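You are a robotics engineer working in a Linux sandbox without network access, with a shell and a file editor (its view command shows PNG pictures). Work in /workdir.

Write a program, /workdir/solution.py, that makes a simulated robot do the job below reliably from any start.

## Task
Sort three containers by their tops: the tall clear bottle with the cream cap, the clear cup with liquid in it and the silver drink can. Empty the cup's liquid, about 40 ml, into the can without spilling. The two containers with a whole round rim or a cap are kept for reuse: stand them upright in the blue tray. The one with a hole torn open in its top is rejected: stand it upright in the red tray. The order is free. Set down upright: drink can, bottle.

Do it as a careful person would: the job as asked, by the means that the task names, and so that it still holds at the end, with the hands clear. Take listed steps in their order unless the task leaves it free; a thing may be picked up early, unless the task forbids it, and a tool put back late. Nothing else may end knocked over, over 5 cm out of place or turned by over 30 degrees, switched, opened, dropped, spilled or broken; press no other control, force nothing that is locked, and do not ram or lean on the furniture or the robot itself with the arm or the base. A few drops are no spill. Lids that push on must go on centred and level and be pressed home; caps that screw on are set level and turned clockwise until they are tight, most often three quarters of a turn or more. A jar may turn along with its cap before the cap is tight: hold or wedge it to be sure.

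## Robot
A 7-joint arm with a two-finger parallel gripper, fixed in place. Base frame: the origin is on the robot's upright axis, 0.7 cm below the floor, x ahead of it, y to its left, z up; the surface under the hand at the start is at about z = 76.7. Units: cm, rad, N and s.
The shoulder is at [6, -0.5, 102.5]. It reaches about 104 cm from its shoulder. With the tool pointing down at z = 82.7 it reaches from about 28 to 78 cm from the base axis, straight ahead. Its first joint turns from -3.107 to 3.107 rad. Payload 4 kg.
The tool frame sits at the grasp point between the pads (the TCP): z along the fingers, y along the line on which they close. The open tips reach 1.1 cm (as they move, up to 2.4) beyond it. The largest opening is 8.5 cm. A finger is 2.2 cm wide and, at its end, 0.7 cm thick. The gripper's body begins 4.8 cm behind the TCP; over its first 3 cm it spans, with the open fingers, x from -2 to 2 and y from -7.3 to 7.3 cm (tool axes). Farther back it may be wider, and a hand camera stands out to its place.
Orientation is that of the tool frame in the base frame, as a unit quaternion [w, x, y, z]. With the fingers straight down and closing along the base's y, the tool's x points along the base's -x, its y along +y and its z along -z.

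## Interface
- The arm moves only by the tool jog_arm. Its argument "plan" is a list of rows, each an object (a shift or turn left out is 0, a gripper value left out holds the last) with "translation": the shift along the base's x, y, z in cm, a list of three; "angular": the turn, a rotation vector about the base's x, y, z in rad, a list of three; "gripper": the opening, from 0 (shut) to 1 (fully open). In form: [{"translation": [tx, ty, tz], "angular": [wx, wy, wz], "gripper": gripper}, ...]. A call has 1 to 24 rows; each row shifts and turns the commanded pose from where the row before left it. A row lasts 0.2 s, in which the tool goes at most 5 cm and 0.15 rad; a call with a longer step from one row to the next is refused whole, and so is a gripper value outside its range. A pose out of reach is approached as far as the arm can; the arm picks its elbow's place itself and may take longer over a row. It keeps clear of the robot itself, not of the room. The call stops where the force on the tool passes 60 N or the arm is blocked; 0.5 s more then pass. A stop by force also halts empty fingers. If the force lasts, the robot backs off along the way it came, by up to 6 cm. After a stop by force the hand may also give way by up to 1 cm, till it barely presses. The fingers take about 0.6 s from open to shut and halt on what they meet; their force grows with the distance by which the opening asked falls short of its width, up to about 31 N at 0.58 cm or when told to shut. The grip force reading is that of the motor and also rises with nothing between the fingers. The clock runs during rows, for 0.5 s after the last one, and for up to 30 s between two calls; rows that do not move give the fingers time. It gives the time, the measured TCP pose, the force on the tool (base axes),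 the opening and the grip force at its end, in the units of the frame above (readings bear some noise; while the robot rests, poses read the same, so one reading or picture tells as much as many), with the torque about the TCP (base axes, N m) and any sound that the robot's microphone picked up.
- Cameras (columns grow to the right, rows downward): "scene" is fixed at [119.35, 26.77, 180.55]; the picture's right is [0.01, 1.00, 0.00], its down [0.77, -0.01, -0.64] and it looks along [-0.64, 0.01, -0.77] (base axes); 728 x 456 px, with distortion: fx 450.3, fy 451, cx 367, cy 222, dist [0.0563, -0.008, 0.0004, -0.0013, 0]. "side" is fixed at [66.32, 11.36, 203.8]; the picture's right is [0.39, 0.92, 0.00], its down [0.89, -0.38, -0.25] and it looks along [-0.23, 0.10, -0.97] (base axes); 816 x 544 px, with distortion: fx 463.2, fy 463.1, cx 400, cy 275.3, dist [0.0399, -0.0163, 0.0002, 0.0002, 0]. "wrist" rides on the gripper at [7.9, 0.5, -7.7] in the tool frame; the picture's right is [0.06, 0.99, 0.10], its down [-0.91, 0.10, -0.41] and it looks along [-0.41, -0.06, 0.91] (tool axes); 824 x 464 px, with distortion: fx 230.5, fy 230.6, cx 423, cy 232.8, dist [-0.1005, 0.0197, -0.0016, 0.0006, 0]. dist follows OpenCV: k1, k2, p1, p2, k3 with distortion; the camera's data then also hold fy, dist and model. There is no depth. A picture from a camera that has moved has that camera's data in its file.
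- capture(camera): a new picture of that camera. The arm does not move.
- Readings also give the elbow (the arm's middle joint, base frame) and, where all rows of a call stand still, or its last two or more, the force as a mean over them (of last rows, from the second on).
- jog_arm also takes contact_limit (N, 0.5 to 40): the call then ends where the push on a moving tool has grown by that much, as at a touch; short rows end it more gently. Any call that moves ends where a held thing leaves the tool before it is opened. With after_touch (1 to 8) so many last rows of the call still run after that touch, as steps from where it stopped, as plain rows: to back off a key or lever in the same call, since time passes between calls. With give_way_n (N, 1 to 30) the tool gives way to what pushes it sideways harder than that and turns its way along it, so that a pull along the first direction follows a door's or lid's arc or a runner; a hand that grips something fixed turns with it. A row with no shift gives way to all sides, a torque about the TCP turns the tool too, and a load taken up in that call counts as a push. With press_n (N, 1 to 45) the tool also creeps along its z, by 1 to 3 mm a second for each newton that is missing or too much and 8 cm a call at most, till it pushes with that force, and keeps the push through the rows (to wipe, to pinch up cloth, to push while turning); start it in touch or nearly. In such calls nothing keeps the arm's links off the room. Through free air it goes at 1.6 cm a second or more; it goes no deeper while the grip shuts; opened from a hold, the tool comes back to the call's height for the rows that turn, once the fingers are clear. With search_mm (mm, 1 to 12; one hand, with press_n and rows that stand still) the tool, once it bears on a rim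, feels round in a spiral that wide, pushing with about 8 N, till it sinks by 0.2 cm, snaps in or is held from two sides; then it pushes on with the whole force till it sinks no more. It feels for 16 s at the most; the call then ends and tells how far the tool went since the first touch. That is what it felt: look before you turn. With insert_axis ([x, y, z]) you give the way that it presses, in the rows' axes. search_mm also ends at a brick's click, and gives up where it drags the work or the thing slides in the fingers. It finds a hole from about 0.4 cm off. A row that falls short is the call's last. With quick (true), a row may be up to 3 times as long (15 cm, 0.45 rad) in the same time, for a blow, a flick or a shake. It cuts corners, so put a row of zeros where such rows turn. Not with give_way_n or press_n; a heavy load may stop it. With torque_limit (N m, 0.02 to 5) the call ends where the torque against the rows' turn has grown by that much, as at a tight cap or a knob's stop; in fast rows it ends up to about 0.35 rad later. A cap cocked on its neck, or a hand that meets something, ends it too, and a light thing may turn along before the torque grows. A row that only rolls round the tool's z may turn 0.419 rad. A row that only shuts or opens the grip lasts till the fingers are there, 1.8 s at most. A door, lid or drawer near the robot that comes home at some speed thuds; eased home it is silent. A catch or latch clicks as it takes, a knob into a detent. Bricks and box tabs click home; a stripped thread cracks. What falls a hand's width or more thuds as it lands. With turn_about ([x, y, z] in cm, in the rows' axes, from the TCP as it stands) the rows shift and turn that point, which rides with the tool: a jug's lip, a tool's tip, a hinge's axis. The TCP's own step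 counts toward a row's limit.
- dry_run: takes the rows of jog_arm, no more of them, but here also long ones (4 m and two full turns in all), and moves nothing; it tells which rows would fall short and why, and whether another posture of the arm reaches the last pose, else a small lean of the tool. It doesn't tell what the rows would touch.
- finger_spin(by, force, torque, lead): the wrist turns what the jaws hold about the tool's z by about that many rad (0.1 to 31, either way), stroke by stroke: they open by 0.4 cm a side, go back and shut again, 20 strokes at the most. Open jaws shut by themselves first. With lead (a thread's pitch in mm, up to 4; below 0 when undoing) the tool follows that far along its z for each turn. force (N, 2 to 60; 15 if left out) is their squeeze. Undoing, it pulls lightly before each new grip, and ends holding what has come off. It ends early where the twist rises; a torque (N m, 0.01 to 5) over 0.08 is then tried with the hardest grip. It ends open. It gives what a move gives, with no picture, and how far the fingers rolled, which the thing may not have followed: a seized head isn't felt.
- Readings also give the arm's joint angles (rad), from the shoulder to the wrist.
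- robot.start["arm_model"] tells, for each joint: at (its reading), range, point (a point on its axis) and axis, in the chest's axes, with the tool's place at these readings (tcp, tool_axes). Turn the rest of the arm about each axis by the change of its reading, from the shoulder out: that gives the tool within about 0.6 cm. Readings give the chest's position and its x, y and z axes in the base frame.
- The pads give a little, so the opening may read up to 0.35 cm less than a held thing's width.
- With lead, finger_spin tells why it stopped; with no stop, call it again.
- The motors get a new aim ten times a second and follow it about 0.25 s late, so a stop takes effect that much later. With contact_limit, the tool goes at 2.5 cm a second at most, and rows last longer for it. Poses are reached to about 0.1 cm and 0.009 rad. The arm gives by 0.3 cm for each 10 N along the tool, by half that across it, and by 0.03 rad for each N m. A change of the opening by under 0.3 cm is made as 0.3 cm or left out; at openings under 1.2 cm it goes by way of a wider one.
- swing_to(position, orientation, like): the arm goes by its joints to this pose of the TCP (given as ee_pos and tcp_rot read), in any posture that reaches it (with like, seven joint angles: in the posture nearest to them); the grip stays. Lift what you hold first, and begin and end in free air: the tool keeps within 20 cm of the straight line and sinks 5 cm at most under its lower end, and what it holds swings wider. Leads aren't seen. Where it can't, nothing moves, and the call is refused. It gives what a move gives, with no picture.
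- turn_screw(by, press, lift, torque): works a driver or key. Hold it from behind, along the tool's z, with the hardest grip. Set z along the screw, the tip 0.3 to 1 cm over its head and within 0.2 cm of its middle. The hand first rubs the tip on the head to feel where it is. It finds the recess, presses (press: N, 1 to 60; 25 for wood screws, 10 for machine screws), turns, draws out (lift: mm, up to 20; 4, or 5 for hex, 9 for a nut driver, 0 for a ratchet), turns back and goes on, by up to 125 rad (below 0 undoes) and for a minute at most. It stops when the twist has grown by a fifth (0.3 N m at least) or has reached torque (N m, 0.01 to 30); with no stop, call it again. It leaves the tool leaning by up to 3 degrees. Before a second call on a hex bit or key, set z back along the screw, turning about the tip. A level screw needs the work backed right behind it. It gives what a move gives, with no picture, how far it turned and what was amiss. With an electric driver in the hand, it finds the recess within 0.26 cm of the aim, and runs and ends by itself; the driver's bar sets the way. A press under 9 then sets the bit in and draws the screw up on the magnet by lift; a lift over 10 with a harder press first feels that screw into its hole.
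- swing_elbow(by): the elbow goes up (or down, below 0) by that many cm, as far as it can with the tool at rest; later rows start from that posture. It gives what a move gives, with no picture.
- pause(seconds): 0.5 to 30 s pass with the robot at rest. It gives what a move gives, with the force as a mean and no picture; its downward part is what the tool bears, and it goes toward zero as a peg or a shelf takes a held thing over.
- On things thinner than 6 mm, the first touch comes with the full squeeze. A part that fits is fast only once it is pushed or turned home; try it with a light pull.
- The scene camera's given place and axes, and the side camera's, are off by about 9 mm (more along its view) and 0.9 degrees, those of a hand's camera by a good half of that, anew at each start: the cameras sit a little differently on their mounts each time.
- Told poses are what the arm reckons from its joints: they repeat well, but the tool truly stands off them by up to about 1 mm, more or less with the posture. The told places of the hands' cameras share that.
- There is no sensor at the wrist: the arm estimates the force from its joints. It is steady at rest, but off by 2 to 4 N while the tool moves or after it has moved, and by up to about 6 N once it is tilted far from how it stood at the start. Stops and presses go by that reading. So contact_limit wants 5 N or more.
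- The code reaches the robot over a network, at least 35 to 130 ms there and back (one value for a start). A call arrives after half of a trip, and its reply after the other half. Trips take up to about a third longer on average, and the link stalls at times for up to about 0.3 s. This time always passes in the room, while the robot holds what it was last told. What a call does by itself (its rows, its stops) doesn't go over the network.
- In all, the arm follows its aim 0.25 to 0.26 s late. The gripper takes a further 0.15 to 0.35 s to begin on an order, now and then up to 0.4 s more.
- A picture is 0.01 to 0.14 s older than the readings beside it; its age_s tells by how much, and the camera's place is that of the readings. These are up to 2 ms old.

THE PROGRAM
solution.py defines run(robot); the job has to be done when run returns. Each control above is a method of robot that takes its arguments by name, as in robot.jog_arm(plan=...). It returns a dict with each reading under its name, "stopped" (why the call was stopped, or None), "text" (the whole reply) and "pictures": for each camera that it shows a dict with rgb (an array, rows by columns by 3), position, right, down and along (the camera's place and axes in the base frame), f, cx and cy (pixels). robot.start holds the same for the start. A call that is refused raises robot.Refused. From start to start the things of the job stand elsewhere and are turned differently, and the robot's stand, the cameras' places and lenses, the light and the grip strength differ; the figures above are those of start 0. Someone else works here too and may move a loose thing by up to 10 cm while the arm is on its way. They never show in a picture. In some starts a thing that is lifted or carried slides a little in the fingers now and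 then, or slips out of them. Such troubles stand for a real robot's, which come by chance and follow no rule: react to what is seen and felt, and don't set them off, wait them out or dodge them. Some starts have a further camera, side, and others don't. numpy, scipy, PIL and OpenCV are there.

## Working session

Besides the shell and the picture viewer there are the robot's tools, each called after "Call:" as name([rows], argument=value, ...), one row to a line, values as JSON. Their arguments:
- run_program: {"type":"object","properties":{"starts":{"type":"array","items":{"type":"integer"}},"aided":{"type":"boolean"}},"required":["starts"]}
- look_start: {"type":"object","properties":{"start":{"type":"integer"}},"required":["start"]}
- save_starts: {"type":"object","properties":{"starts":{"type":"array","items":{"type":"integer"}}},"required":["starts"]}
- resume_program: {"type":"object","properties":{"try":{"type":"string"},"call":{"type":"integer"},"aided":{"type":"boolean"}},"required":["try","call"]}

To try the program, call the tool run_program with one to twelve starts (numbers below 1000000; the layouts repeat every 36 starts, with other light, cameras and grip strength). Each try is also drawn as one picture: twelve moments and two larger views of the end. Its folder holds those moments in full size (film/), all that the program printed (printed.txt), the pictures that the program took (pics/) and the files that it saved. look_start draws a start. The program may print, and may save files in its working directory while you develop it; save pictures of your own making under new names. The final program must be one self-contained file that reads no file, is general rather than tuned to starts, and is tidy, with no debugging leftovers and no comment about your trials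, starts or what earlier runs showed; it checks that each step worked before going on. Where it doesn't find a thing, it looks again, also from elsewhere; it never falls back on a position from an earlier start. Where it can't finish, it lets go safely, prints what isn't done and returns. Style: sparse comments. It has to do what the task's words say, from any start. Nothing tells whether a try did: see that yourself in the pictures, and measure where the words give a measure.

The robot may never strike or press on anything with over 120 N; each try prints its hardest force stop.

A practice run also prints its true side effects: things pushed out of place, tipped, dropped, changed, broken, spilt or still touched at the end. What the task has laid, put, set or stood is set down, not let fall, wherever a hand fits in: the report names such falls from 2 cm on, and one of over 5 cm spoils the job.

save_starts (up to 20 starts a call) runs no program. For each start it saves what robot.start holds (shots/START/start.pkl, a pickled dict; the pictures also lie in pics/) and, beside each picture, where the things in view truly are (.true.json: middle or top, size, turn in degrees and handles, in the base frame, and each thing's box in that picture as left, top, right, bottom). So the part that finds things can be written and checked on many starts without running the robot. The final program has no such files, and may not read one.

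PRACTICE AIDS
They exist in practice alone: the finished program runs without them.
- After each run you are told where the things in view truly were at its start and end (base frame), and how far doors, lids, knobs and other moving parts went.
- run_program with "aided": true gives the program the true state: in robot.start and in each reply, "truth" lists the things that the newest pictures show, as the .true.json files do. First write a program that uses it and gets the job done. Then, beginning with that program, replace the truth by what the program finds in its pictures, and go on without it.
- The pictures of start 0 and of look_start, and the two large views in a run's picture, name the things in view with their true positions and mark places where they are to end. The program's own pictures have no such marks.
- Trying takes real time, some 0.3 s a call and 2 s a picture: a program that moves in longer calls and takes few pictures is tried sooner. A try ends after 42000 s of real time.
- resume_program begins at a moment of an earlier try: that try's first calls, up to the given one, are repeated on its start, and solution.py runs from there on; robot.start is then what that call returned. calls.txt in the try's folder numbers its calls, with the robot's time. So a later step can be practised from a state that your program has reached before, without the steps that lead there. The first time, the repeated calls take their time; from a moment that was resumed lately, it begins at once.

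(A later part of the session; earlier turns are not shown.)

```bash
cd /workdir && wc -l src/*.py && cat mk.sh && cat src/p3_job.py
```

```text
  171 src/aided_job.py
   71 src/dev.py
   22 src/exp3.py
   42 src/exp_can.py
   39 src/exp_can2.py
   21 src/exp_head.py
   96 src/p0_head.py
  207 src/p1_kin.py
  130 src/p2_vis.py
  191 src/p2b_find.py
  478 src/p3_job.py
 1468 total
cat src/p0_head.py src/p1_kin.py src/p2_vis.py src/p2b_find.py src/p3_job.py > lib.py
if [ "$1" = final ]; then cp lib.py solution.py; else cat lib.py src/dev.py > solution.py; fi


# ---------------------------------------------------------------- the job

# Camera places (bearing, distance from the shoulder, height over the bench) with the hand's turn and pitch.
SURVEY = [(-90, 42, 50, 40, 70), (-70, 44, 36, 70, 30), (-50, 45, 50, -50, 90), (-15, 42, 34, 55, 62),
          (5, 52, 40, 0, 100), (25, 42, 52, -50, 60), (45, 45, 36, -75, 25), (65, 44, 48, 30, 80),
          (50, 68, 50, -25, 42), (22, 68, 48, 20, 42), (-6, 68, 50, -15, 42), (-34, 68, 48, 20, 42),
          (-62, 68, 50, -20, 42), (-90, 68, 48, 20, 42)]
LOOK_TILT, FULL_TILT = 38, 102
TRIAL_LIFT = 1.2


class Job:
    def __init__(self, robot):
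        self.robot, self.arm = robot, Arm(robot)
        self.trays = blue, red = Tray("blue tray", (-1, 0.5, 0.5)), Tray("red tray", (1, -1, 0))
        self.cup = Thing("cup", blue, rings=((0, 3.47), (5.9, 2.75), (4.3, 2.97)), girth=3.5, height=6.05,
                         seat=(-0.45, 0, 2.15), width=6.85, pitches=(48, 40, 56))
        self.can = Thing("can", red, rings=((0, 2.6),), girth=2.9, height=14.6,
                         seat=(0.4, 0, 2.9), width=5.4, pitches=(58, 50, 66, 42), frail=True)
        self.bottle = Thing("bottle", blue, rings=((0, 1.61),), girth=3.4, height=18.05,
                            seat=(0, 0, 1.4), width=3.2, pitches=(45, 15, 25, 35, 55, 70))
        self.things = self.cup, self.can, self.bottle
        self.mount = np.zeros(6)
        self.bench = 76.0
        self.surveys = 0
        self.hole = None
        self.emptied = False
        self.held = self.pitch = self.seat = None

    # ------------------------------------------------------------ planning

    def others(self, *but):
        return [item for item in self.things + self.trays
                if item.top is not None and item is not self.held and item not in but]

    def crowding(self, poses, opening, *but):
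        """A cost for how near the hand comes to anything; infinite where it might touch."""
        balls = hand_balls(opening)
        points = np.array([p + balls[:, :3] @ R.T for p, R in poses])
        gaps = [points[..., 2] - self.bench + 1,
                norm(points[..., :2] - SHOULDER[:2]) - 6 + np.maximum(0, points[..., 2] - SHOULDER[2] - 10)]
        for item in self.others(*but):
            aside = (np.abs(item.outside(points) + 0.25) - 0.3 if item in self.trays
                     else norm(points[..., :2] - item.top[:2]) - item.girth)
            gaps.append(np.hypot(np.maximum(aside, 0), np.maximum(points[..., 2] - item.top[2], 0)))
        gap = (np.min(gaps, 0) - balls[:, 3]).min()
        return np.inf if gap < 0.25 else 2 * max(0, 1 / gap - 0.5)

    def carry_height(self, thing):
        tallest = max([self.bench + 14] + [item.top[2] for item in self.others(thing)])
        return tallest + 2.5 + thing.height - thing.seat[2]

    def drops(self, thing, top, back=0):
        """Stations that come from `back` behind and then straight down to hold the thing with its top at `top`."""
        seat, pitches = (self.seat, [self.pitch]) if self.held else (thing.seat, thing.pitches)
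        found = []
        for pitch, turn in product(pitches, range(-130, 131, 10)):
            heading = bearing(top) + turn
            low = top - rot_z(np.radians(heading)) @ seat
            high = np.r_[low[:2], self.carry_height(thing)]
            way = [high - s * back * level(heading) for s in (1, 0.5)] + list(np.linspace(high, low, 9))
            poses = [(p, tool(heading, pitch)) for p in way]
            cost = self.crowding(poses, OPEN, thing) + (turn / 110) ** 4 + abs(pitch - thing.pitches[0]) / 30
            found += stations(poses, cost, heading, pitch)
        return found

    def places(self, thing):
        tray, found = thing.tray, []
        shared = sum(other.tray is tray for other in self.things) > 1
        for shift in (-4.6, 4.6) if shared else (0,):
            top = tray.top + shift * level(tray.heading) + (thing.height - tray.depth) * UP
            if all(norm((other.top - top)[:2]) > other.girth + thing.girth + 0.4
                   for other in self.others(thing, *self.trays)):
                found += self.drops(thing, top, back=18)
        return found

    def pour_pose(self, heading, pitch, seat, tilt, gap=0.8):
        """The hand's pose with the cup's lip over the hole and its wall `gap` from the can."""
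        can, cup, ahead = self.can, self.cup, level(heading)
        aim = 0.8 * self.hole - 0.35 * ahead
        inset = aim @ ahead + np.sqrt(can.girth ** 2 - norm(np.cross(aim, ahead)) ** 2)
        wall = np.radians(max(0, 84 - tilt))
        rise = min(inset * np.tan(wall) + gap / np.cos(wall), (cup.height + 1) * np.sin(wall) + gap)
        lip = rot_z(np.radians(heading)) @ rot_y(np.radians(tilt)) @ np.add(seat, [cup.radius, 0, 0])
        return can.top + aim + rise * UP - lip, tool(heading, pitch + tilt)

    def pours(self):
        cup, found = self.cup, []
        for pitch, turn in product([self.pitch] if self.held else cup.pitches, range(-150, 151, 10)):
            heading = bearing(self.can.top) + turn
            behind = np.r_[(self.can.top - 13 * level(heading))[:2], self.carry_height(cup)]
            poses = [(behind, tool(heading, pitch))]
            poses += [self.pour_pose(heading, pitch, cup.seat, tilt) for tilt in np.linspace(10, FULL_TILT, 7)]
            far_hole = 1 + unit(self.hole) @ level(heading)
            found += stations(poses, self.crowding(poses, cup.width, cup) + 0.7 * far_hole, heading, pitch)
        return found

    def outlooks(self, item):
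        """Stations with two places from which the camera sees the item."""
        far = norm((item.top - SHOULDER)[:2]) > 62
        pitch = self.pitch or (40 if far else 70)
        size = 12 if item in self.trays else 4
        backs = (size + 14, size + 6) if self.held else (8 if far else 2,)
        found = []
        for back, turn in product(backs, range(-120, 121, 20)):
            heading, poses = bearing(item.top) + turn, []
            for side in (-1, 1):
                R = tool(heading - 12 * side, pitch)
                p = item.top - back * level(heading) + 6 * side * level(heading + 90) + (18 + size) * UP - R @ CAMERA
                p[2] = self.carry_height(self.held) if self.held else max(p[2], self.bench + 24)
                poses.append((p, R))
            found += stations(poses, self.crowding(poses, OPEN) + (back < backs[0]), heading, pitch)
        return found

    # ------------------------------------------------------------ moving

    def lose_hold(self):
        thing, self.held, self.pitch = self.held, None, None
        thing.top = np.r_[self.arm.p[:2], thing.top[2]]
        raise Trouble(f"the {thing.name} slipped out of the fingers")

    def check_hold(self):
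        """Trouble if the fingers are empty; a frail thing is held too lightly to be felt."""
        if self.held is None:
            return
        if self.held.frail:
            if self.arm.slipped:
                self.see_seat(self.look())
        elif self.arm.squeeze < 2.5:
            self.lose_hold()

    def go(self, move, *args, **options):
        """Make a move, and take it up again where it ended only because the load shifted."""
        for _ in range(3):
            there = move(*args, **options)
            slipped = self.arm.slipped
            self.check_hold()
            if there:
                return
            if not slipped:
                break
        raise Trouble("the arm was stopped on its way")

    def enter(self, choices, *later):
        """Go to the best station among `choices`, with an eye to the stations that follow."""
        arm, laden = self.arm, self.held is not None
        for _ in range(10):
            ranked = rank(arm.joints, [choices, *later], laden) or rank(arm.joints, [choices], laden)
            if not ranked:
                break
            station = ranked[0]
            there = arm.swing(*station.poses[0], station.joints[0], self.pitch)
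            blocked = arm.reading["stopped"] and not arm.slipped
            self.check_hold()
            if there and arm.reaches(station.poses[1:]):
                return station
            if blocked:
                break
            choices = [choice for choice in choices if choice is not station]
        raise Trouble("the arm found no way there")

    def rise(self):
        arm = self.arm
        if self.held:
            self.go(arm.move, np.r_[arm.p[:2], self.carry_height(self.held)], tool(heading_of(arm.R), self.pitch))
        else:
            arm.move(np.r_[arm.p[:2], max(arm.p[2] + 3, self.bench + 27)])

    # ------------------------------------------------------------ looking

    def look(self):
        self.arm.rest()
        picture = self.robot.capture(camera="wrist")["pictures"]["wrist"]
        p, R = self.arm.measured()
        hidden = [np.r_[p + R @ ball[:3], ball[3] + 0.25]
                  for ball in hand_balls(self.arm.reading["grip_width"]) if ball[2] > -8]
        if self.held:
            turn = R @ tool(0, self.pitch).T
            hidden += [np.r_[p + turn @ ball[:3], ball[3]] for ball in self.held.balls(self.seat)]
        return View(picture, hidden, self.mount)

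    def see_tray(self, tray, views, middle, reach):
        standing = [ball for thing in self.others(*self.trays) for ball in thing.balls(thing.top)]
        found = find_tray(tray, [replace(view, hidden=view.hidden + standing) for view in views], middle, reach)
        if found:
            tray.top, tray.heading, tray.half = found.top, found.heading, found.half
        return found is not None

    def see_seat(self, view):
        """Measure how the held thing sits in the fingers; gives the view in the axes of the upright hand."""
        p, R = self.arm.measured()
        turn = tool(0, self.pitch) @ R.T
        upright = {key: turn @ view.picture[key] for key in ("right", "down", "along")}
        view = View({**view.picture, **upright, "position": turn @ (view.picture["position"] - p)}, [], self.mount)
        seat = find_seat(self.held, view, self.seat)
        if seat is None and self.held.frail:
            self.lose_hold()
        if seat is None:
            raise Trouble(f"the {self.held.name} sits askew in the fingers")
        self.seat = seat
        return view

    def inspect(self, item):
        """Find a thing or tray anew around its last place; its place is None afterwards if it is not there."""
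        station = self.enter(self.outlooks(item))
        views = [self.look()]
        self.go(self.arm.move, *station.poses[1])
        views.append(self.look())
        if item in self.trays:
            if not self.see_tray(item, views, item.top, 14):
                item.top = None
            return views
        before, item.top = item.top, None
        for top in sightings(item, views, np.r_[before[:2], self.bench], 14, 0.54):
            if abs(top[2] - before[2]) < 0.6:
                top = fit_ring(views, np.r_[top[:2], before[2]], item.radius, (0.001, 0.3))
            if item is self.can:
                self.hole = find_hole(views, top)
            if item is not self.can or self.hole is not None or self.emptied:
                item.top = top
                break
        return views

    def look_for(self, item):
        self.inspect(item)
        if item.top is None:
            raise Trouble(f"the {item.name} is no longer where it stood")

    def recalibrate(self, views):
        """Correct the camera's mount, then find the trays and with them the bench's height."""
        self.mount = calibrate(views)
        views = [replace(view, mount=self.mount) for view in views]
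        for tray in self.trays:
            if not self.see_tray(tray, views, np.array([30, 0, self.bench + tray.height]), 80):
                tray.top = None
        self.bench = np.mean([tray.top[2] - tray.height for tray in self.others(*self.things)] or self.bench)
        return views

    def survey(self):
        """Look over the whole bench, each time from other places, and find trays and containers."""
        twist = (0, 14, -14)[self.surveys]
        self.surveys += 1
        views = [self.look()]
        for way, out, height, turn, pitch in SURVEY:
            heading = way + twist + turn
            R = tool(heading, pitch)
            p = np.r_[(SHOULDER + out * level(way + twist))[:2], self.bench + height] - R @ CAMERA
            with suppress(Trouble):
                self.enter(stations([(p, R)], 0, heading, pitch))
                views.append(self.look())
        for thing in self.things:
            thing.top = None
        views = self.recalibrate(views)
        close = []
        for thing in reversed(self.things):
            for top in sightings(thing, views, np.array([38, -5, self.bench]), 85, 0.38)[:3]:
                thing.top = top
                if self.outlooks(thing):
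                    close += self.inspect(thing)
                else:
                    thing.top = None
                if thing.top is not None:
                    break
        views = self.recalibrate(views + close)
        for thing in self.others(*self.trays):
            thing.top = fit_top(thing, views, thing.top, self.bench)

    # ------------------------------------------------------------ handling

    def approach(self, thing):
        """Bring the open fingers round the thing, looking at it on the way down; None if it is not there."""
        arm = self.arm
        later = [self.pours()] if thing is self.cup and not self.emptied else []
        station = self.enter(self.drops(thing, thing.top), *later, self.places(thing))
        offset = station.poses[-1][0] - thing.top
        for rise, step in ((thing.seat[2] + 3.5, 1.5), (0, 0.6)):
            top = spot_thing(thing, self.look(), thing.top, 1.2)
            if top is None or not arm.move(top + offset + rise * UP, step=step, contact_limit=10):
                arm.move(station.poses[0][0])
                return None
            thing.top = top
        return station

    def clasp(self, thing):
        arm = self.arm
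        arm.grip(thing.width + 0.5, thing.width - 0.65)
        return arm.squeeze > 5 and abs(arm.reading["grip_width"] - thing.width) < 0.5

    def ease_on(self, thing):
        """Close a millimetre at a time until a frail thing comes along; one millimetre more may crush it."""
        arm, opening, turns = self.arm, thing.width + 0.3, 0
        low, R = arm.p, arm.R
        while opening > thing.width - 0.55:
            arm.grip(opening + 0.4, opening)
            before = self.look()
            arm.move(low + TRIAL_LIFT * UP, step=0.5)
            arm.rest(2)
            rise = find_rise(thing, before, self.look(), TRIAL_LIFT)
            if rise > 0.8 * TRIAL_LIFT and (arm.squeeze > 0.7 or turns == 4):
                return True
            arm.move(low + (TRIAL_LIFT - rise) * UP, step=0.5)
            arm.grip(opening + 0.8)
            if rise > 0.2 * TRIAL_LIFT and turns < 4:
                turns += 1  # a slack hold: no can is quite round, so try across another diameter
            else:
                opening -= 0.1
            arm.move(low, rot_z(0.08 * (0, 1, 0, -1, -2)[turns]) @ R, step=0.5)
        return False

    def pick(self, thing):
        for _ in range(3):
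            station = self.approach(thing)
            if station and (self.ease_on if thing.frail else self.clasp)(thing):
                self.held, self.pitch, self.seat = thing, station.pitch, np.array(thing.seat)
                self.go(self.arm.move, self.arm.p + 2 * UP, step=0.5)
                self.rise()
                return
            self.arm.grip(OPEN)
            self.rise()
            self.look_for(thing)
        raise Trouble(f"the {thing.name} could not be gripped")

    def tip(self, heading, tilt, rate, gap=0.8):
        """Tilt the cup about its lip to `tilt`, by `rate` degrees a row."""
        arm = self.arm
        now = np.degrees(np.arctan2(-arm.R[2, 2], arm.R[:, 2] @ level(heading))) - self.pitch
        off = arm.p - self.pour_pose(heading, self.pitch, self.seat, now, gap)[0]
        poses = []
        for s in np.linspace(0, 1, int(max(abs(tilt - now) / rate, norm(off) / 0.4)) + 2)[1:]:
            p, R = self.pour_pose(heading, self.pitch, self.seat, now + s * (tilt - now), gap)
            poses.append((p + (1 - s) ** 2 * off, R))
        return arm.follow(poses)

    def line_up(self):
        """Bring the cup over the can, tilted just short of pouring; None if the can is not there."""
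        station = self.enter(self.pours(), self.places(self.cup))
        for close in (False, True):
            view = self.look()
            self.see_seat(view)
            top = spot_thing(self.can, view, self.can.top, 1.5)
            if top is None:
                self.go(self.arm.move, *station.poses[0])
                return None
            self.can.top = top
            if not close:
                self.go(self.arm.move, *self.pour_pose(station.heading, self.pitch, self.seat, LOOK_TILT, 1.8), step=0.7)
        return station

    def pour(self):
        cup = self.cup
        for _ in range(3):
            station = self.line_up()
            if station is None:
                self.look_for(self.can)
                continue
            self.go(self.tip, station.heading, 45, 1.5)
            self.go(self.tip, station.heading, 90, 1.95)
            self.go(self.tip, station.heading, FULL_TILT, 2.5)
            self.arm.rest(2)
            self.go(self.tip, station.heading, LOOK_TILT, 4, gap=1.8)
            self.go(self.arm.move, *station.poses[0])
            view = self.see_seat(self.look())
            if best_place(cup.rings[2:], [view], self.seat, 0.4)[0] < 0.58:
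                self.emptied, cup.rings = True, cup.rings[:2]
                return
        raise Trouble("the cup could not be emptied into the can")

    def touch_down(self, low):
        """Lower the held thing towards the hand's place `low` until it bears on something; gives how far above."""
        arm = self.arm
        self.go(arm.move, low + 5 * UP, contact_limit=12)
        heights = np.r_[4.55:1.2:8j, 1:-0.4 if self.held.frail else -1.6:16j]
        if arm.follow([(low + z * UP, arm.R) for z in heights], contact_limit=6) and not self.held.frail:
            raise Trouble(f"the {self.held.name} met nothing to stand on")
        return arm.p[2] - low[2]

    def release(self):
        thing, arm = self.held, self.arm
        arm.grip(thing.width + 0.6, OPEN)
        self.held = self.pitch = None
        self.rise()

    def stand(self, thing, top):
        """Let go of the thing and see whether it stands at `top`."""
        thing.top = top
        self.release()
        top = spot_thing(thing, self.look(), top, 2)
        if top is None:
            self.look_for(thing)
        else:
            thing.top = top

    def place(self, thing):
        tray, early = thing.tray, None
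        for _ in range(5):
            before = tray.top + tray.half[0] * level(tray.heading), tray.top - tray.half[0] * level(tray.heading)
            station = self.enter(self.places(thing))
            view = self.look()
            if not self.see_tray(tray, [view], tray.top, 12):
                self.look_for(tray)
            ends = tray.top + tray.half[0] * level(tray.heading + np.array([0, 180]))
            if max(norm(ends - end).min() for end in before) > 0.9:
                continue
            low = station.poses[-1][0]
            self.go(self.arm.move, *station.poses[2])
            above = self.touch_down(low)
            if above < 1.2 or (early is not None and above > early - 0.5):
                middle = low + rot_z(np.radians(station.heading)) @ self.seat
                return self.stand(thing, np.r_[middle[:2], tray.top[2] - tray.depth + thing.height])
            early = above
            self.rise()
        raise Trouble(f"the {thing.name} could not be stood in the {tray.name}")

    def let_go(self):
        """After trouble: stand a held thing where it came from, or else where the hand is, and clear the hand."""
        thing, arm = self.held, self.arm
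        with suppress(Trouble):
            if thing:
                self.rise()
                station = self.enter(self.drops(thing, thing.top))
                self.touch_down(station.poses[-1][0])
                self.release()
        if self.held:
            arm.move(np.r_[arm.p[:2], self.bench + thing.height - self.seat[2] - 1], step=0.4, contact_limit=7)
            self.release()
        arm.grip(OPEN)
        self.rise()

    # ------------------------------------------------------------ the whole

    def is_sorted(self, thing):
        return (thing.top is not None and thing.tray.top is not None and (self.emptied or thing is not self.cup)
                and thing.tray.outside(thing.top) < 1 - thing.girth)

    def sort(self, thing):
        pouring = thing is self.cup and not self.emptied
        for item in [thing, thing.tray] + [self.can] * pouring:
            if item.top is None:
                raise Trouble(f"the {item.name} was not found standing on the bench")
        self.pick(thing)
        if pouring:
            self.pour()
        self.place(thing)

    def check(self, thing):
        views = self.inspect(thing)
        self.see_tray(thing.tray, views, thing.tray.top, 12)

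    def attempt(self, step, *args):
        try:
            step(*args)
        except (Trouble, self.robot.Refused) as trouble:
            print(f"Trouble: {trouble}.")
            self.let_go()

    def run(self):
        for _ in range(2):
            for thing, _ in product(self.things, range(3)):
                if len(self.others()) < 5 and self.surveys < 3:
                    self.attempt(self.survey)
                if not self.is_sorted(thing):
                    self.attempt(self.sort, thing)
            for thing in filter(self.is_sorted, reversed(self.things)):
                self.attempt(self.check, thing)
            if all(map(self.is_sorted, self.things)):
                break
        self.rise()
        if not self.emptied:
            print("Not done: the cup has not been emptied into the can.")
        for thing in self.things:
            if not self.is_sorted(thing):
                print(f"Not done: the {thing.name} does not stand in the {thing.tray.name}.")


def run(robot):
    Job(robot).run()
```

```bash
cd /workdir && cat src/p0_head.py src/p1_kin.py
```

```text
"""Empty the cup into the can, then stand cup and bottle in the blue tray and the can in the red one.

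Lengths are in cm; headings, pitches and tilts are in degrees.
"""
from contextlib import suppress
from dataclasses import dataclass, field, replace
from itertools import combinations, product

import cv2
import numpy as np
from scipy.optimize import least_squares
from scipy.sparse import coo_matrix
from scipy.sparse.csgraph import connected_components
from scipy.spatial.transform import Rotation

UP = np.array([0.0, 0.0, 1.0])


class Trouble(Exception):
    """A step did not work out."""


@dataclass(eq=False)
class Tray:
    """A tray, placed by the middle of its rim and the heading of its long side."""
    name: str
    colour: tuple  # weights of log red, green and blue that set it off
    half: np.ndarray = field(default_factory=lambda: np.array([10.45, 7.2]))
    height: float = 4.0
    depth: float = 3.55
    top: np.ndarray = None
    heading: float = 0.0

    def outside(self, points):
        """Level distance beyond the rim; negative inside."""
        d = np.abs(((points - self.top) @ rot_z(np.radians(self.heading)))[..., :2]) - self.half
        return norm(np.maximum(d, 0)) + np.minimum(d.max(-1), 0)


@dataclass(eq=False)
class Thing:
    """An upright round container, placed by the middle of its top."""
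    name: str
    tray: Tray
    rings: tuple  # (depth below the top, radius) of its round edges, the top first
    girth: float
    height: float
    seat: tuple  # its top when held: ahead of, beside and above the TCP
    width: float
    pitches: tuple  # of the fingers, the best first
    frail: bool = False
    top: np.ndarray = None

    @property
    def radius(self):
        return self.rings[0][1]

    def balls(self, top):
        return [np.r_[top - depth * UP, min(self.girth, self.radius + 0.4 * depth) + 0.2]
                for depth in np.arange(0.8, self.height - 2, 1.5)]


def norm(v):
    return np.linalg.norm(v, axis=-1)


def unit(v):
    return v / np.maximum(norm(v), 1e-9)[..., None]


def wrap(degrees):
    return (degrees + 180) % 360 - 180


def level(heading):
    a = np.radians(heading)
    return np.stack([np.cos(a), np.sin(a), np.zeros_like(a)], -1)


def axis_turn(angle, i, j):
    m = np.zeros(np.shape(angle) + (3, 3))
    m[..., 3 - i - j, 3 - i - j] = 1
    m[..., i, i] = m[..., j, j] = np.cos(angle)
    m[..., j, i] = np.sin(angle)
    m[..., i, j] = -np.sin(angle)
    return m


def rot_z(angle):
    return axis_turn(angle, 0, 1)


def rot_y(angle):
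    return axis_turn(angle, 2, 0)


# ---------------------------------------------------------------- the arm

SHOULDER = np.array([6.0, 0.0, 102.5])
UPPER_ARM, FOREARM, HAND = 42.08, 31.44, 30.95
JOINT_ENDS = np.array([3.054, 2.199, 3.054, 2.531, 3.054, 2.042, 3.054])
ELBOW_TWISTS = np.linspace(-1.05, 1.05, 15)
MAST = np.array([-7.0, 17.5])
CAMERA = np.array([7.9, 0.0, -7.8])
OPEN = 8.5
HALF_ROLL = np.diag([-1.0, -1.0, 1.0])


def bearing(p):
    return np.degrees(np.arctan2(p[1] - SHOULDER[1], p[0] - SHOULDER[0]))


def tool(heading, pitch):
    """Tool axes for fingers that point `pitch` below the level and close level, the camera on top."""
    return rot_z(np.radians(heading)) @ rot_y(np.radians(90.0 + pitch)) @ HALF_ROLL


def heading_of(R):
    return np.degrees(np.arctan2(R[..., 0, 1], -R[..., 1, 1]))


def forward(q):
    upper = rot_z(q[..., 0]) @ rot_y(q[..., 1])
    fore = upper @ rot_z(-q[..., 2]) @ rot_y(q[..., 3])
    hand = fore @ rot_z(-q[..., 4]) @ rot_y(q[..., 5]) @ rot_z(-q[..., 6]) @ HALF_ROLL
    return SHOULDER + UPPER_ARM * upper[..., 2] + FOREARM * fore[..., 2] + HAND * hand[..., 2], hand


def postures(poses):
    """Joint angles and their strain for each pose, over the elbow twists and both bends of the wrist."""
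    p, R = (np.array(x)[:, None] for x in zip(*poses))
    wrist = p - HAND * R[..., 2] - SHOULDER
    span, out = norm(wrist), np.maximum(norm(wrist[..., :2]), 1e-6)
    q4 = np.arccos(np.clip((span ** 2 - UPPER_ARM ** 2 - FOREARM ** 2) / (2 * UPPER_ARM * FOREARM), -1, 1))
    q3 = np.tile(ELBOW_TWISTS, 2)
    bend = np.repeat([1, -1], len(ELBOW_TWISTS))
    skew = np.arcsin(np.clip(FOREARM * np.sin(q4) * np.sin(q3) / out, -1, 1))
    q1 = np.arctan2(wrist[..., 1], wrist[..., 0]) + skew
    q2 = (np.arctan2(out * np.cos(skew), wrist[..., 2])
          - np.arctan2(FOREARM * np.sin(q4) * np.cos(q3), UPPER_ARM + FOREARM * np.cos(q4)))
    upper = rot_z(q1) @ rot_y(q2)
    m = np.swapaxes(upper @ rot_z(-q3) @ rot_y(q4), -1, -2) @ R @ HALF_ROLL
    q5 = -np.arctan2(bend * m[..., 1, 2], bend * m[..., 0, 2])
    q6 = bend * np.arccos(np.clip(m[..., 2, 2], -1, 1))
    q7 = -np.arctan2(bend * m[..., 2, 1], -bend * m[..., 2, 0])
    q = np.stack(np.broadcast_arrays(q1, q2, q3, q4, q5, q6, q7), -1)

    margin = JOINT_ENDS - np.abs(q)
    margin[..., 3] = np.minimum(2 * margin[..., 3], q4 - 0.2)
    elbow = SHOULDER + UPPER_ARM * upper[..., 2]
    strain = (3 * (np.maximum(0, 1 - margin / 0.6) ** 2).sum(-1) + 0.5 * q3 ** 2
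              + np.maximum(0, 1 - np.abs(q6) / 0.35) + np.maximum(0, 2 - out / 10))
    barred = (margin.min(-1) < 0.1) | (np.abs(skew) > 1.1) | (out < 10) | (elbow[..., 2] < SHOULDER[2] + 3)
    for share, room in ((0, 12), (0.5, 10), (1, 14)):
        barred |= norm((elbow + share * (SHOULDER + wrist - elbow))[..., :2] - MAST) < room
    return q, np.where(barred, np.inf, strain)


@dataclass(eq=False)
class Station:
    """Poses that the arm can run through in one posture."""
    poses: list
    joints: np.ndarray
    cost: float
    heading: float
    pitch: float


def stations(poses, cost, heading, pitch):
    if not np.isfinite(cost):
        return []
    q, strain = postures(poses)
    jump = np.abs(np.diff(q, axis=0)).max((0, 2), initial=0)
    total = np.where(jump < 1.0, cost + strain.max(0) + jump, np.inf)
    best = total.reshape(-1, 5).argmin(1) + np.arange(0, len(total), 5)
    return [Station(poses, q[:, k], total[k], heading, pitch) for k in best if np.isfinite(total[k])]


def swing_cost(q0, q1, laden):
    cost = 0.15 * np.abs(q1 - q0).sum(-1)
    if not laden:
        return cost
    upright = forward(q0)[1][..., 2, :]
    cosine = np.min([(forward(q0 + s * (q1 - q0))[1][..., 2, :] * upright).sum(-1) for s in (0.25, 0.5, 0.75)], 0)
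    lean = np.degrees(np.arccos(np.clip(cosine, -1, 1)))
    return np.where(lean < 30, cost + lean / 15, np.inf)


def rank(q, stages, laden):
    """The first stage's stations from which a held thing can go on through the later stages, best first."""
    if not all(stages):
        return []
    ahead = np.array([s.cost for s in stages[-1]])
    for here, there in zip(stages[-2::-1], stages[:0:-1]):
        entries, pitches = np.array([s.joints[0] for s in there]), np.array([s.pitch for s in there])
        ahead = np.array([s.cost + np.min(swing_cost(s.joints[0], entries[pitches == s.pitch], True)
                                          + ahead[pitches == s.pitch], initial=np.inf) for s in here])
    ahead = ahead + swing_cost(q, np.array([s.joints[0] for s in stages[0]]), laden)
    return [stages[0][k] for k in np.argsort(ahead) if np.isfinite(ahead[k])]


def hand_balls(opening):
    """Balls (x, y, z, radius) in the tool frame that cover fingers, gripper, camera and wrist."""
    h = opening / 2
    finger = [(h + 0.35, z, 0.45) for z in (2.1 - 0.27 * h, 0.3, -0.7, -1.8)]
    finger += [(h + 1.0, -3.2, 1.0), (0.6 * h + 3.2, -5.0, 1.4), (0.4 * h + 4.1, -7.0, 1.5), (3.8, -9.0, 2.2)]
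    balls = [(x, side * y, z, r) for y, z, r in finger for x in (-0.7, 0.7) for side in (-1, 1)]
    balls += [(x, y, -5.9, 1.1) for x in (-1, 1) for y in (-3, -1, 1, 3)]
    balls += [(0, 0, -12, 4.2), (0, 0, -17, 4.8), (0, 0, -22, 5), (0, 0, -27, 5.2), (0, 0, -32, 6),
              (7.9, 0, -8.7, 2.2), (5.5, 2.5, -18, 2.5), (5.5, -2.5, -18, 2.5)]
    return np.array(balls)


class Arm:
    """The robot's controls; keeps the commanded pose, on which the rows build."""

    def __init__(self, robot):
        self.robot = robot
        self.reading = robot.start
        self.p, self.R = self.measured()

    @property
    def joints(self):
        return np.array(self.reading["joint angles"])

    @property
    def squeeze(self):
        return self.reading["grip_force"]

    @property
    def slipped(self):
        return "left the tool" in (self.reading["stopped"] or "")

    def measured(self):
        w, x, y, z = self.reading["tcp_rot"]
        return np.array(self.reading["ee_pos"], float), Rotation.from_quat([x, y, z, w]).as_matrix()

    def arrived(self, p, R):
        at, axes = self.measured()
        there = (not self.reading["stopped"] and norm(at - p) < 0.5
                 and Rotation.from_matrix(R @ axes.T).magnitude() < 0.04)
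        self.p, self.R = (p, R) if there else (at, axes)
        return there

    def rows(self, poses):
        before = [(self.p, self.R)] + poses[:-1]
        return [{"translation": (p - p0).tolist(), "angular": Rotation.from_matrix(R @ R0.T).as_rotvec().tolist()}
                for (p0, R0), (p, R) in zip(before, poses)]

    def reaches(self, poses):
        return not poses or "fall short" not in self.robot.dry_run(plan=self.rows(poses))["text"]

    def follow(self, poses, **options):
        for k in range(0, len(poses), 24):
            part = poses[k:k + 24]
            self.reading = self.robot.jog_arm(plan=self.rows(part), **options)
            if not self.arrived(*part[-1]):
                return False
        return True

    def line(self, p, R, step, arc=0.0):
        """Poses that ease in and out on the way to a pose, straight or bent by `arc` rad round the shoulder."""
        shift = SHOULDER + rot_z(-arc) @ (p - SHOULDER) - self.p
        turn = Rotation.from_matrix(rot_z(-arc) @ R @ self.R.T).as_rotvec()
        count = int(max((norm(shift) + 80 * abs(arc)) / step, (norm(turn) + abs(arc)) / 0.09)) + 2
        shares = (1 - np.cos(np.linspace(0, np.pi, count + 1)[1:])) / 2
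        return [(SHOULDER + rot_z(s * arc) @ (self.p + s * shift - SHOULDER),
                 rot_z(s * arc) @ Rotation.from_rotvec(s * turn).as_matrix() @ self.R) for s in shares]

    def move(self, p, R=None, step=1.5, **options):
        return self.follow(self.line(p, self.R if R is None else R, step), **options)

    def sweep(self, p, R):
        poses = self.line(p, R, 2.8, np.radians(wrap(bearing(p) - bearing(self.p))))
        return self.reaches(poses[::-(len(poses) // 24 + 1)][::-1]) and self.follow(poses)

    def swing(self, p, R, q, pitch=None, splits=3):
        """Go by the joints, in legs short enough to hold the height and, with `pitch`, a held thing upright."""
        shares = np.array([[0.25], [0.5], [0.75]])
        way, axes = forward(self.joints + shares * (q - self.joints))
        off = way - (self.p + shares * (p - self.p))
        leans = pitch is not None and (axes[:, 2] @ R[2]).min() < np.cos(np.radians(7))
        if splits and (leans or off[:, 2].min() < -1.5 or norm(off).max() > 12):
            via = way[1] - off[1, 2] * UP, axes[1] if pitch is None else tool(heading_of(axes[1]), pitch)
            (choices,), (strain,) = postures([via])
            gap = np.where(np.isfinite(strain), norm(choices - (self.joints + q) / 2), np.inf)
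            if gap.min() < 1.2:
                return (self.swing(*via, choices[gap.argmin()], pitch, splits - 1)
                        and self.swing(p, R, q, pitch, splits - 1))
        x, y, z, w = Rotation.from_matrix(R).as_quat().tolist()
        try:
            self.reading = self.robot.swing_to(position=p.tolist(), orientation=[w, x, y, z], like=q.tolist())
        except self.robot.Refused:
            return self.sweep(p, R)
        return self.arrived(p, R)

    def grip(self, *openings):
        for opening in openings:
            self.reading = self.robot.jog_arm(plan=[{"gripper": float(opening) / OPEN}, {}, {}])

    def rest(self, seconds=0.5):
        self.reading = self.robot.pause(seconds=seconds)
```

```bash
cd /workdir && cat src/p2_vis.py src/p2b_find.py
```

```text
# ---------------------------------------------------------------- the hand camera

@dataclass(eq=False)
class View:
    """A picture of the hand camera; balls in `hidden` block its sight, `mount` corrects its told place."""
    picture: dict
    hidden: list
    mount: np.ndarray

    def __post_init__(self):
        told = self.picture
        self.rgb = np.ascontiguousarray(told["rgb"], np.uint8)
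        self.f = told["f"]
        self.lens = np.array([[self.f, 0, told["cx"]], [0, told.get("fy", self.f), told["cy"]], [0, 0, 1]])
        self.dist = np.array(told.get("dist", np.zeros(5)), float)
        axes = Rotation.from_matrix(np.column_stack([told["right"], told["down"], told["along"]]))
        self.p = told["position"] + axes.apply(self.mount[:3])
        self.R = (axes * Rotation.from_rotvec(self.mount[3:])).as_matrix()

        rows, columns = self.rgb.shape[:2]
        fan = self.rays(np.stack(np.meshgrid(np.arange(1.5, columns, 4), np.arange(1.5, rows, 4)), -1))
        self.widest = (fan @ self.R[:, 2]).min() ** -2 - 1
        balls = np.reshape(self.hidden, (-1, 4))
        to = balls[:, :3] - self.p
        free = (fan @ to.T < np.sqrt(np.maximum(norm(to) ** 2 - balls[:, 3] ** 2, 0))).all(-1)
        free = cv2.resize(np.uint8(free), (columns, rows), interpolation=cv2.INTER_NEAREST)
        self.clear = cv2.erode(free, np.ones((7, 7)), borderValue=0)

    def rays(self, pixels):
        flat = cv2.undistortPointsIter(np.array(pixels, float).reshape(-1, 1, 2), self.lens, self.dist,
                                       None, None, (3, 40, 1e-8))[:, 0]
        return (unit(np.c_[flat, np.ones(len(flat))]) @ self.R.T).reshape(np.shape(pixels)[:-1] + (3,))

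    def project(self, points):
        local = (points - self.p) @ self.R
        x, y = np.moveaxis(local[..., :2] / np.maximum(local[..., 2:], 1e-3), -1, 0)
        k1, k2, p1, p2, k3 = self.dist
        r = np.minimum(x * x + y * y, self.widest)
        gain = 1 + r * (k1 + r * (k2 + r * k3)) + np.clip(2 * (p1 * y + p2 * x), -0.1, 0.1)
        return np.stack([x * gain + p2 * r, y * gain + p1 * r], -1) * np.diag(self.lens)[:2] + self.lens[:2, 2]

    def colours(self, points, detail):
        """The Lab colours at level points, smoothed over `detail` cm, and which of the points are in sight."""
        pixels = self.project(points)
        sigma = max(0.6, detail * self.f / max(self.p[2] - points[0, 0, 2], 5))
        (left, right), (top, bottom) = (np.clip([x.min() - 5 * sigma, x.max() + 5 * sigma], 0, size - 1).astype(int)
                                        for x, size in zip(pixels.T, self.clear.T.shape))
        lab = cv2.cvtColor(np.float32(self.rgb[top:bottom + 1, left:right + 1]) / 255, cv2.COLOR_RGB2Lab)
        return sample(blur(lab * np.float32([1, 1.5, 1.5]), sigma), pixels - (left, top)), sample(self.clear, pixels)


def sample(image, pixels):
    pixels = np.clip(pixels, -9, 9999).astype(np.float32)
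    return cv2.remap(image, pixels[..., 0], pixels[..., 1], cv2.INTER_LINEAR)


def blur(image, sigma):
    return cv2.GaussianBlur(image, (0, 0), sigma)


def spread(image, kernel):
    return cv2.filter2D(np.float32(image), -1, np.float32(kernel), borderType=cv2.BORDER_CONSTANT)


def grid(middle, reach, cell):
    steps = cell * np.arange(-int(reach / cell), int(reach / cell) + 1)
    x, y = np.meshgrid(steps, steps)
    return middle + np.stack([x, y, 0 * x], -1)


def peak(score):
    return np.unravel_index(score.argmax(), score.shape)


def on_level(eyes, rays, z):
    return eyes + rays * (z - eyes[:, 2:]) / rays[:, 2:]


def soften(errors, scale):
    """Residuals whose squares level off beyond `scale`, so that strays count little."""
    return np.sign(errors) * scale * np.sqrt(np.log1p((errors / scale) ** 2))


def calibrate(views):
    """The shift and turn of the camera on its mount that makes the rays to like features meet."""
    views = [replace(view, mount=np.zeros(6)) for view in views]
    sift = cv2.SIFT_create(1500, contrastThreshold=0.02, enable_precise_upscale=True)
    rays, marks = [], []
    for view in views:
        spots, mark = sift.detectAndCompute(cv2.cvtColor(view.rgb, cv2.COLOR_RGB2GRAY), view.clear)
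        rays.append(view.rays([spot.pt for spot in spots]) if len(spots) > 1 else np.zeros((0, 3)))
        marks.append(np.sqrt(mark / mark.sum(1, keepdims=True)) if len(spots) > 1 else None)
    first = np.cumsum([0] + [len(r) for r in rays])
    links = []
    for i, j in combinations([k for k, mark in enumerate(marks) if mark is not None], 2):
        gap = 1 - marks[i] @ marks[j].T
        own, mate = np.arange(len(gap)), gap.argmin(1)
        best, second = np.partition(gap, 1, axis=1)[:, :2].T
        askew = (unit(np.cross(views[j].p - views[i].p, rays[i])) * rays[j][mate]).sum(1)
        good = (best < 0.6 * second) & (gap.argmin(0)[mate] == own) & (np.abs(askew) < 0.06)
        links += zip(first[i] + own[good], first[j] + mate[good])
    if len(links) < 50:
        raise Trouble("the pictures show too little")
    track = connected_components(coo_matrix((np.ones(len(links)), np.transpose(links)), (first[-1],) * 2), False)[1]
    R = np.repeat([view.R for view in views], np.diff(first), 0)
    p = np.repeat([view.p for view in views], np.diff(first), 0)
    local = np.einsum("nji,nj->ni", R, np.vstack(rays))

    def misses(mount, used):
        which = np.unique(track[used], return_inverse=True)[1]
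        along = np.einsum("nij,nj->ni", R[used], Rotation.from_rotvec(mount[3:]).apply(local[used]))
        eye = p[used] + R[used] @ mount[:3]
        depth = np.ones(len(eye))
        for _ in range(2):
            across = (np.eye(3) - along[:, :, None] * along[:, None]) / depth[:, None, None] ** 2
            a, b = np.zeros((which.max() + 1, 3, 3)) + 1e-14 * np.eye(3), np.zeros((which.max() + 1, 3, 1))
            np.add.at(a, which, across)
            np.add.at(b, which, across @ eye[..., None])
            to = np.linalg.solve(a, b)[which, :, 0] - eye
            depth = np.clip((to * along).sum(1), 5, 150)
        return np.cross(to, along) / depth[:, None] * views[0].f

    mount, linked = np.zeros(6), np.bincount(track)[track] > 1
    likely = np.repeat([0.6, 0.01], 3)
    for limit in (15, 5, 2, 1.2, 1.2):
        used = linked & ~np.isin(track, track[linked][norm(misses(mount, linked)) > limit])
        mount = least_squares(lambda m: np.r_[misses(m, used).ravel(), 0.3 * m / likely], mount,
                              loss="soft_l1", f_scale=limit / 4, x_scale=likely).x
    return mount


# ---------------------------------------------------------------- finding things

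def find_tray(tray, views, middle, reach):
    """The tray as it stands within `reach` of `middle`, or None."""
    cell = 0.5
    points = grid(middle, reach + 16, cell)
    tints = [blur(np.log(view.rgb + np.float32(6)) @ np.float32(tray.colour), 1) for view in views]
    total = count = 0
    for view, tint in zip(views, tints):
        pixels = view.project(points)
        seen = sample(view.clear, pixels)
        total, count = total + seen * np.minimum(sample(tint, pixels), 0.6), count + seen
    seen, mean = np.minimum(count, 1), total / np.maximum(count, 1)
    away = norm(points - middle) / reach
    near = (away <= 1) * (1 - 0.1 * away)
    fits = []
    for heading in range(0, 180, 6):
        beyond = replace(tray, top=np.zeros(3), heading=heading).outside(grid(0, 16, cell))
        zones = beyond < -0.3, (beyond > 0.5) & (beyond < 3.5)
        areas = [np.maximum(spread(seen, zone), 1) for zone in zones]
        inner, outer = (spread(mean, zone) / area for zone, area in zip(zones, areas))
        score = near * (inner - outer) / np.sqrt(1 / areas[0] + 1 / areas[1])
        at = peak(score)
        if inner[at] > 0.1 and inner[at] - outer[at] > 0.2 and areas[0][at] > 0.5 * zones[0].sum():
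            fits.append((score[at], heading, points[at], (inner[at] + outer[at]) / 2))
    if not fits:
        return None

    _, heading, top, divide = max(fits)
    eyes, rays = [], []
    for view, tint in zip(views, tints):
        mask = cv2.morphologyEx(np.uint8(tint > divide), cv2.MORPH_OPEN, np.ones((3, 3)))
        outline = np.argwhere(cv2.morphologyEx(mask, cv2.MORPH_GRADIENT, np.ones((3, 3))) * view.clear)
        if len(outline):
            rays += [ray for ray in view.rays(outline[:, ::-1]) if ray[2] < -0.3]
            eyes += [view.p] * (len(rays) - len(eyes))
    eyes, rays = np.reshape(eyes, (-1, 3)), np.reshape(rays, (-1, 3))

    def placed(x):
        return replace(tray, top=x[:3], heading=x[3], half=x[4:])

    def off_outline(x):
        return np.min([placed(x).outside(on_level(eyes, rays, x[2] - down)) + 0.1 * down
                       for down in np.linspace(0, tray.height, 4)], 0)

    x = first = np.r_[top, heading, tray.half]
    slack = np.array([3, 3, 1.5, 10, 0.3, 0.3] if len(views) > 2 else [3, 3, 0.01, 10, 0.01, 0.01])
    for limit in (2.0, 0.6):
        close = np.abs(off_outline(x)) < limit
        eyes, rays = eyes[close], rays[close]
        x = least_squares(lambda x: np.r_[soften(off_outline(x), limit / 4), (x - first) / slack], x).x
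    return placed(x) if len(rays) > 100 else None


def ring_map(view, points, radius):
    """For each point of a grid, how well edges follow a level ring around it, and how much of that is in sight."""
    cell = norm(points[0, 1] - points[0, 0])
    patch, seen = view.colours(points, 0.4 * cell)
    patch = blur(patch, 0.8)
    slope = (cv2.Scharr(patch, -1, 1, 0) + 1j * cv2.Scharr(patch, -1, 0, 1)) / 32
    grain = seen * (slope ** 2).sum(-1) / ((np.abs(slope) ** 2).sum(-1) + 0.3)
    x, y, _ = np.moveaxis(grid(0, radius + 3 * cell, cell), -1, 0)
    ring = np.exp(-((np.hypot(x, y) - radius) / cell) ** 2)
    ring, twice = ring / ring.sum(), 2 * np.arctan2(y, x)
    return spread(grain.real, ring * np.cos(twice)) + spread(grain.imag, ring * np.sin(twice)), spread(seen, ring)


def likeness(rings, views, middle, reach, cell=0.12):
    """A level grid around `middle`, and how well the rings (depth, radius) show below each of its points."""
    points = grid(middle, reach + 4, cell)
    total, weight = 0, 0.22 * len(rings)
    for view in views:
        if not sample(view.clear, view.project(points[::16, ::16])).any():
            continue
        away = norm(view.p - points)
        worth = (max(view.p[2] - middle[2], 0) / away) ** 2 * np.minimum(1, 35 / away)
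        for depth, radius in rings:
            score, seen = ring_map(view, points - depth * UP, radius)
            total, weight = total + worth * score, weight + worth * seen
    return points, np.where(np.abs(points - middle).max(-1) <= reach, total / weight, -1)


def best_place(rings, views, middle, reach):
    points, score = likeness(rings, views, middle, reach)
    return score.max(), points[peak(score)]


def fit_ring(views, top, radius, slack):
    """The middle of the level ring that fits the edges; `slack` is how far its height and radius may change."""
    x = first = np.r_[top, radius]
    spokes = level(np.arange(0, 360, 4.0))
    for span in (0.4, 0.25, 0.2):
        steps = np.linspace(-span, span, 33)
        points = x[:3] + (x[3] + steps)[:, None] * spokes[:, None]
        eyes, edges = [], []
        for view in views:
            patch, seen = view.colours(points, 0.04)
            slope = norm(np.gradient(blur(patch, 1), axis=1))
            edge = points[np.arange(len(spokes)), (slope * np.exp(-(steps / span) ** 2)).argmax(1)]
            edges.append(edge[seen.all(1) & (unit(view.p - top)[2] > 0.5)])
            eyes.append(np.tile(view.p, (len(edges[-1]), 1)))
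        eyes, edges = np.vstack(eyes), np.vstack(edges)

        def errors(x):
            off = norm(on_level(eyes, edges - eyes, x[2]) - x[:3]) - x[3]
            return np.r_[soften(off, 0.06), 0.1 * (x - first) / np.r_[1, 1, slack]]

        x = least_squares(errors, x).x
    return x[:3]


def fit_top(thing, views, top, bench):
    """The thing's top from several views; a sunken lid must not make it seem shorter than it is."""
    top = fit_ring(views, top, thing.radius, (1, 0.3))
    return np.r_[top[:2], max(top[2], bench + thing.height)]


def distinct(guesses, apart):
    """The guesses (quality, place) that have no better one nearby, best first."""
    kept = []
    for quality, place in sorted(guesses, key=lambda guess: -guess[0]):
        if all(norm(place - other) > apart for _, other in kept):
            kept.append((quality, place))
    return kept


def likely_places(rings, views, middle, reach):
    """The three best places for the rings; a wide reach is searched coarsely and tile by tile."""
    half, cell = (17, 0.2) if reach > 17 else (reach, 0.12)
    guesses = []
    for tile in grid(middle, reach, 2 * half).reshape(-1, 3):
        points, score = likeness(rings, views, tile, half, cell)
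        score[norm(points - middle) > reach] = -1
        for _ in range(3):
            place = points[peak(score)].copy()
            guesses.append((score.max(), place))
            score[norm(points - place) < 2.5] = -1
    return [place for _, place in distinct(guesses, 2.5)[:3]]


def sightings(thing, views, foot, reach, least):
    """Where several views show the thing's top within `reach` of `foot`, on the bench or a mat; best first."""
    places = [place for rise in (0.1, 1.1)
              for place in likely_places(thing.rings, views, foot + (thing.height + rise) * UP, reach)]
    guesses = [best_place(thing.rings, views, place + z * UP, 1) for place in places for z in np.linspace(-0.6, 0.6, 5)]
    return [fit_top(thing, views, top, foot[2]) for quality, top in distinct(guesses, 5) if quality > least]


def spot_thing(thing, view, middle, reach):
    """The thing's top if one view shows it within `reach` of `middle` and on that very level; else None."""
    quality, top = best_place(thing.rings, [view], middle, reach)
    return fit_ring([view], top, thing.radius, (0.001, 0.3)) if quality > 0.48 else None


def find_seat(thing, view, seat):
    """Where a held thing's top is now, in axes that stand at the TCP with the fingers closing along y; or None."""
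    guesses = []
    for rise in np.linspace(-2, 1.6, 19):
        points, score = likeness(thing.rings[:2], [view], seat + rise * UP, 2)
        score -= 0.04 * norm(points - seat) + (np.abs(points[..., 1]) > 0.45)
        guesses.append((score.max(), points[peak(score)]))
    quality, top = max(guesses, key=lambda guess: guess[0])
    return fit_ring([view], top, thing.radius, (0.3, 0.001)) if quality > 0.25 else None


def find_rise(thing, before, after, most):
    """How far the thing's top has risen from one view to the other."""
    points = grid(thing.top - 0.2 * UP, thing.radius + 0.5, 0.06)

    def detail(view, rise):
        light = np.log(view.colours(points + rise * UP, 0.04)[0][..., 0] + 5)
        return unit((light - blur(light, 4))[norm(points - thing.top) < thing.radius])

    return max(np.linspace(0, most, 9), key=lambda rise: detail(before, 0) @ detail(after, rise))


def find_hole(views, top):
    """The level offset of the dark opening in a can's lid, or None."""
    points = grid(top - 0.35 * UP, 3.2, 0.06)
    away = norm(grid(0, 1.2, 0.06))
    disc, collar = away < 0.6, (away > 0.95) & (away < 1.2)
    score = 0
    for view in views:
        light = np.log(view.colours(points, 0.04)[0][..., 0] + 5)
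        darker = np.clip(spread(light, collar / collar.sum() - disc / disc.sum()), -0.5, 0.5)
        score = score + (darker + ring_map(view, points, 0.78)[0]) / len(views)
    offsets = (points - top) * [1, 1, 0]
    score[norm(offsets) > 1.8] = 0
    return offsets[peak(score)] if score.max() > 0.8 else None
```

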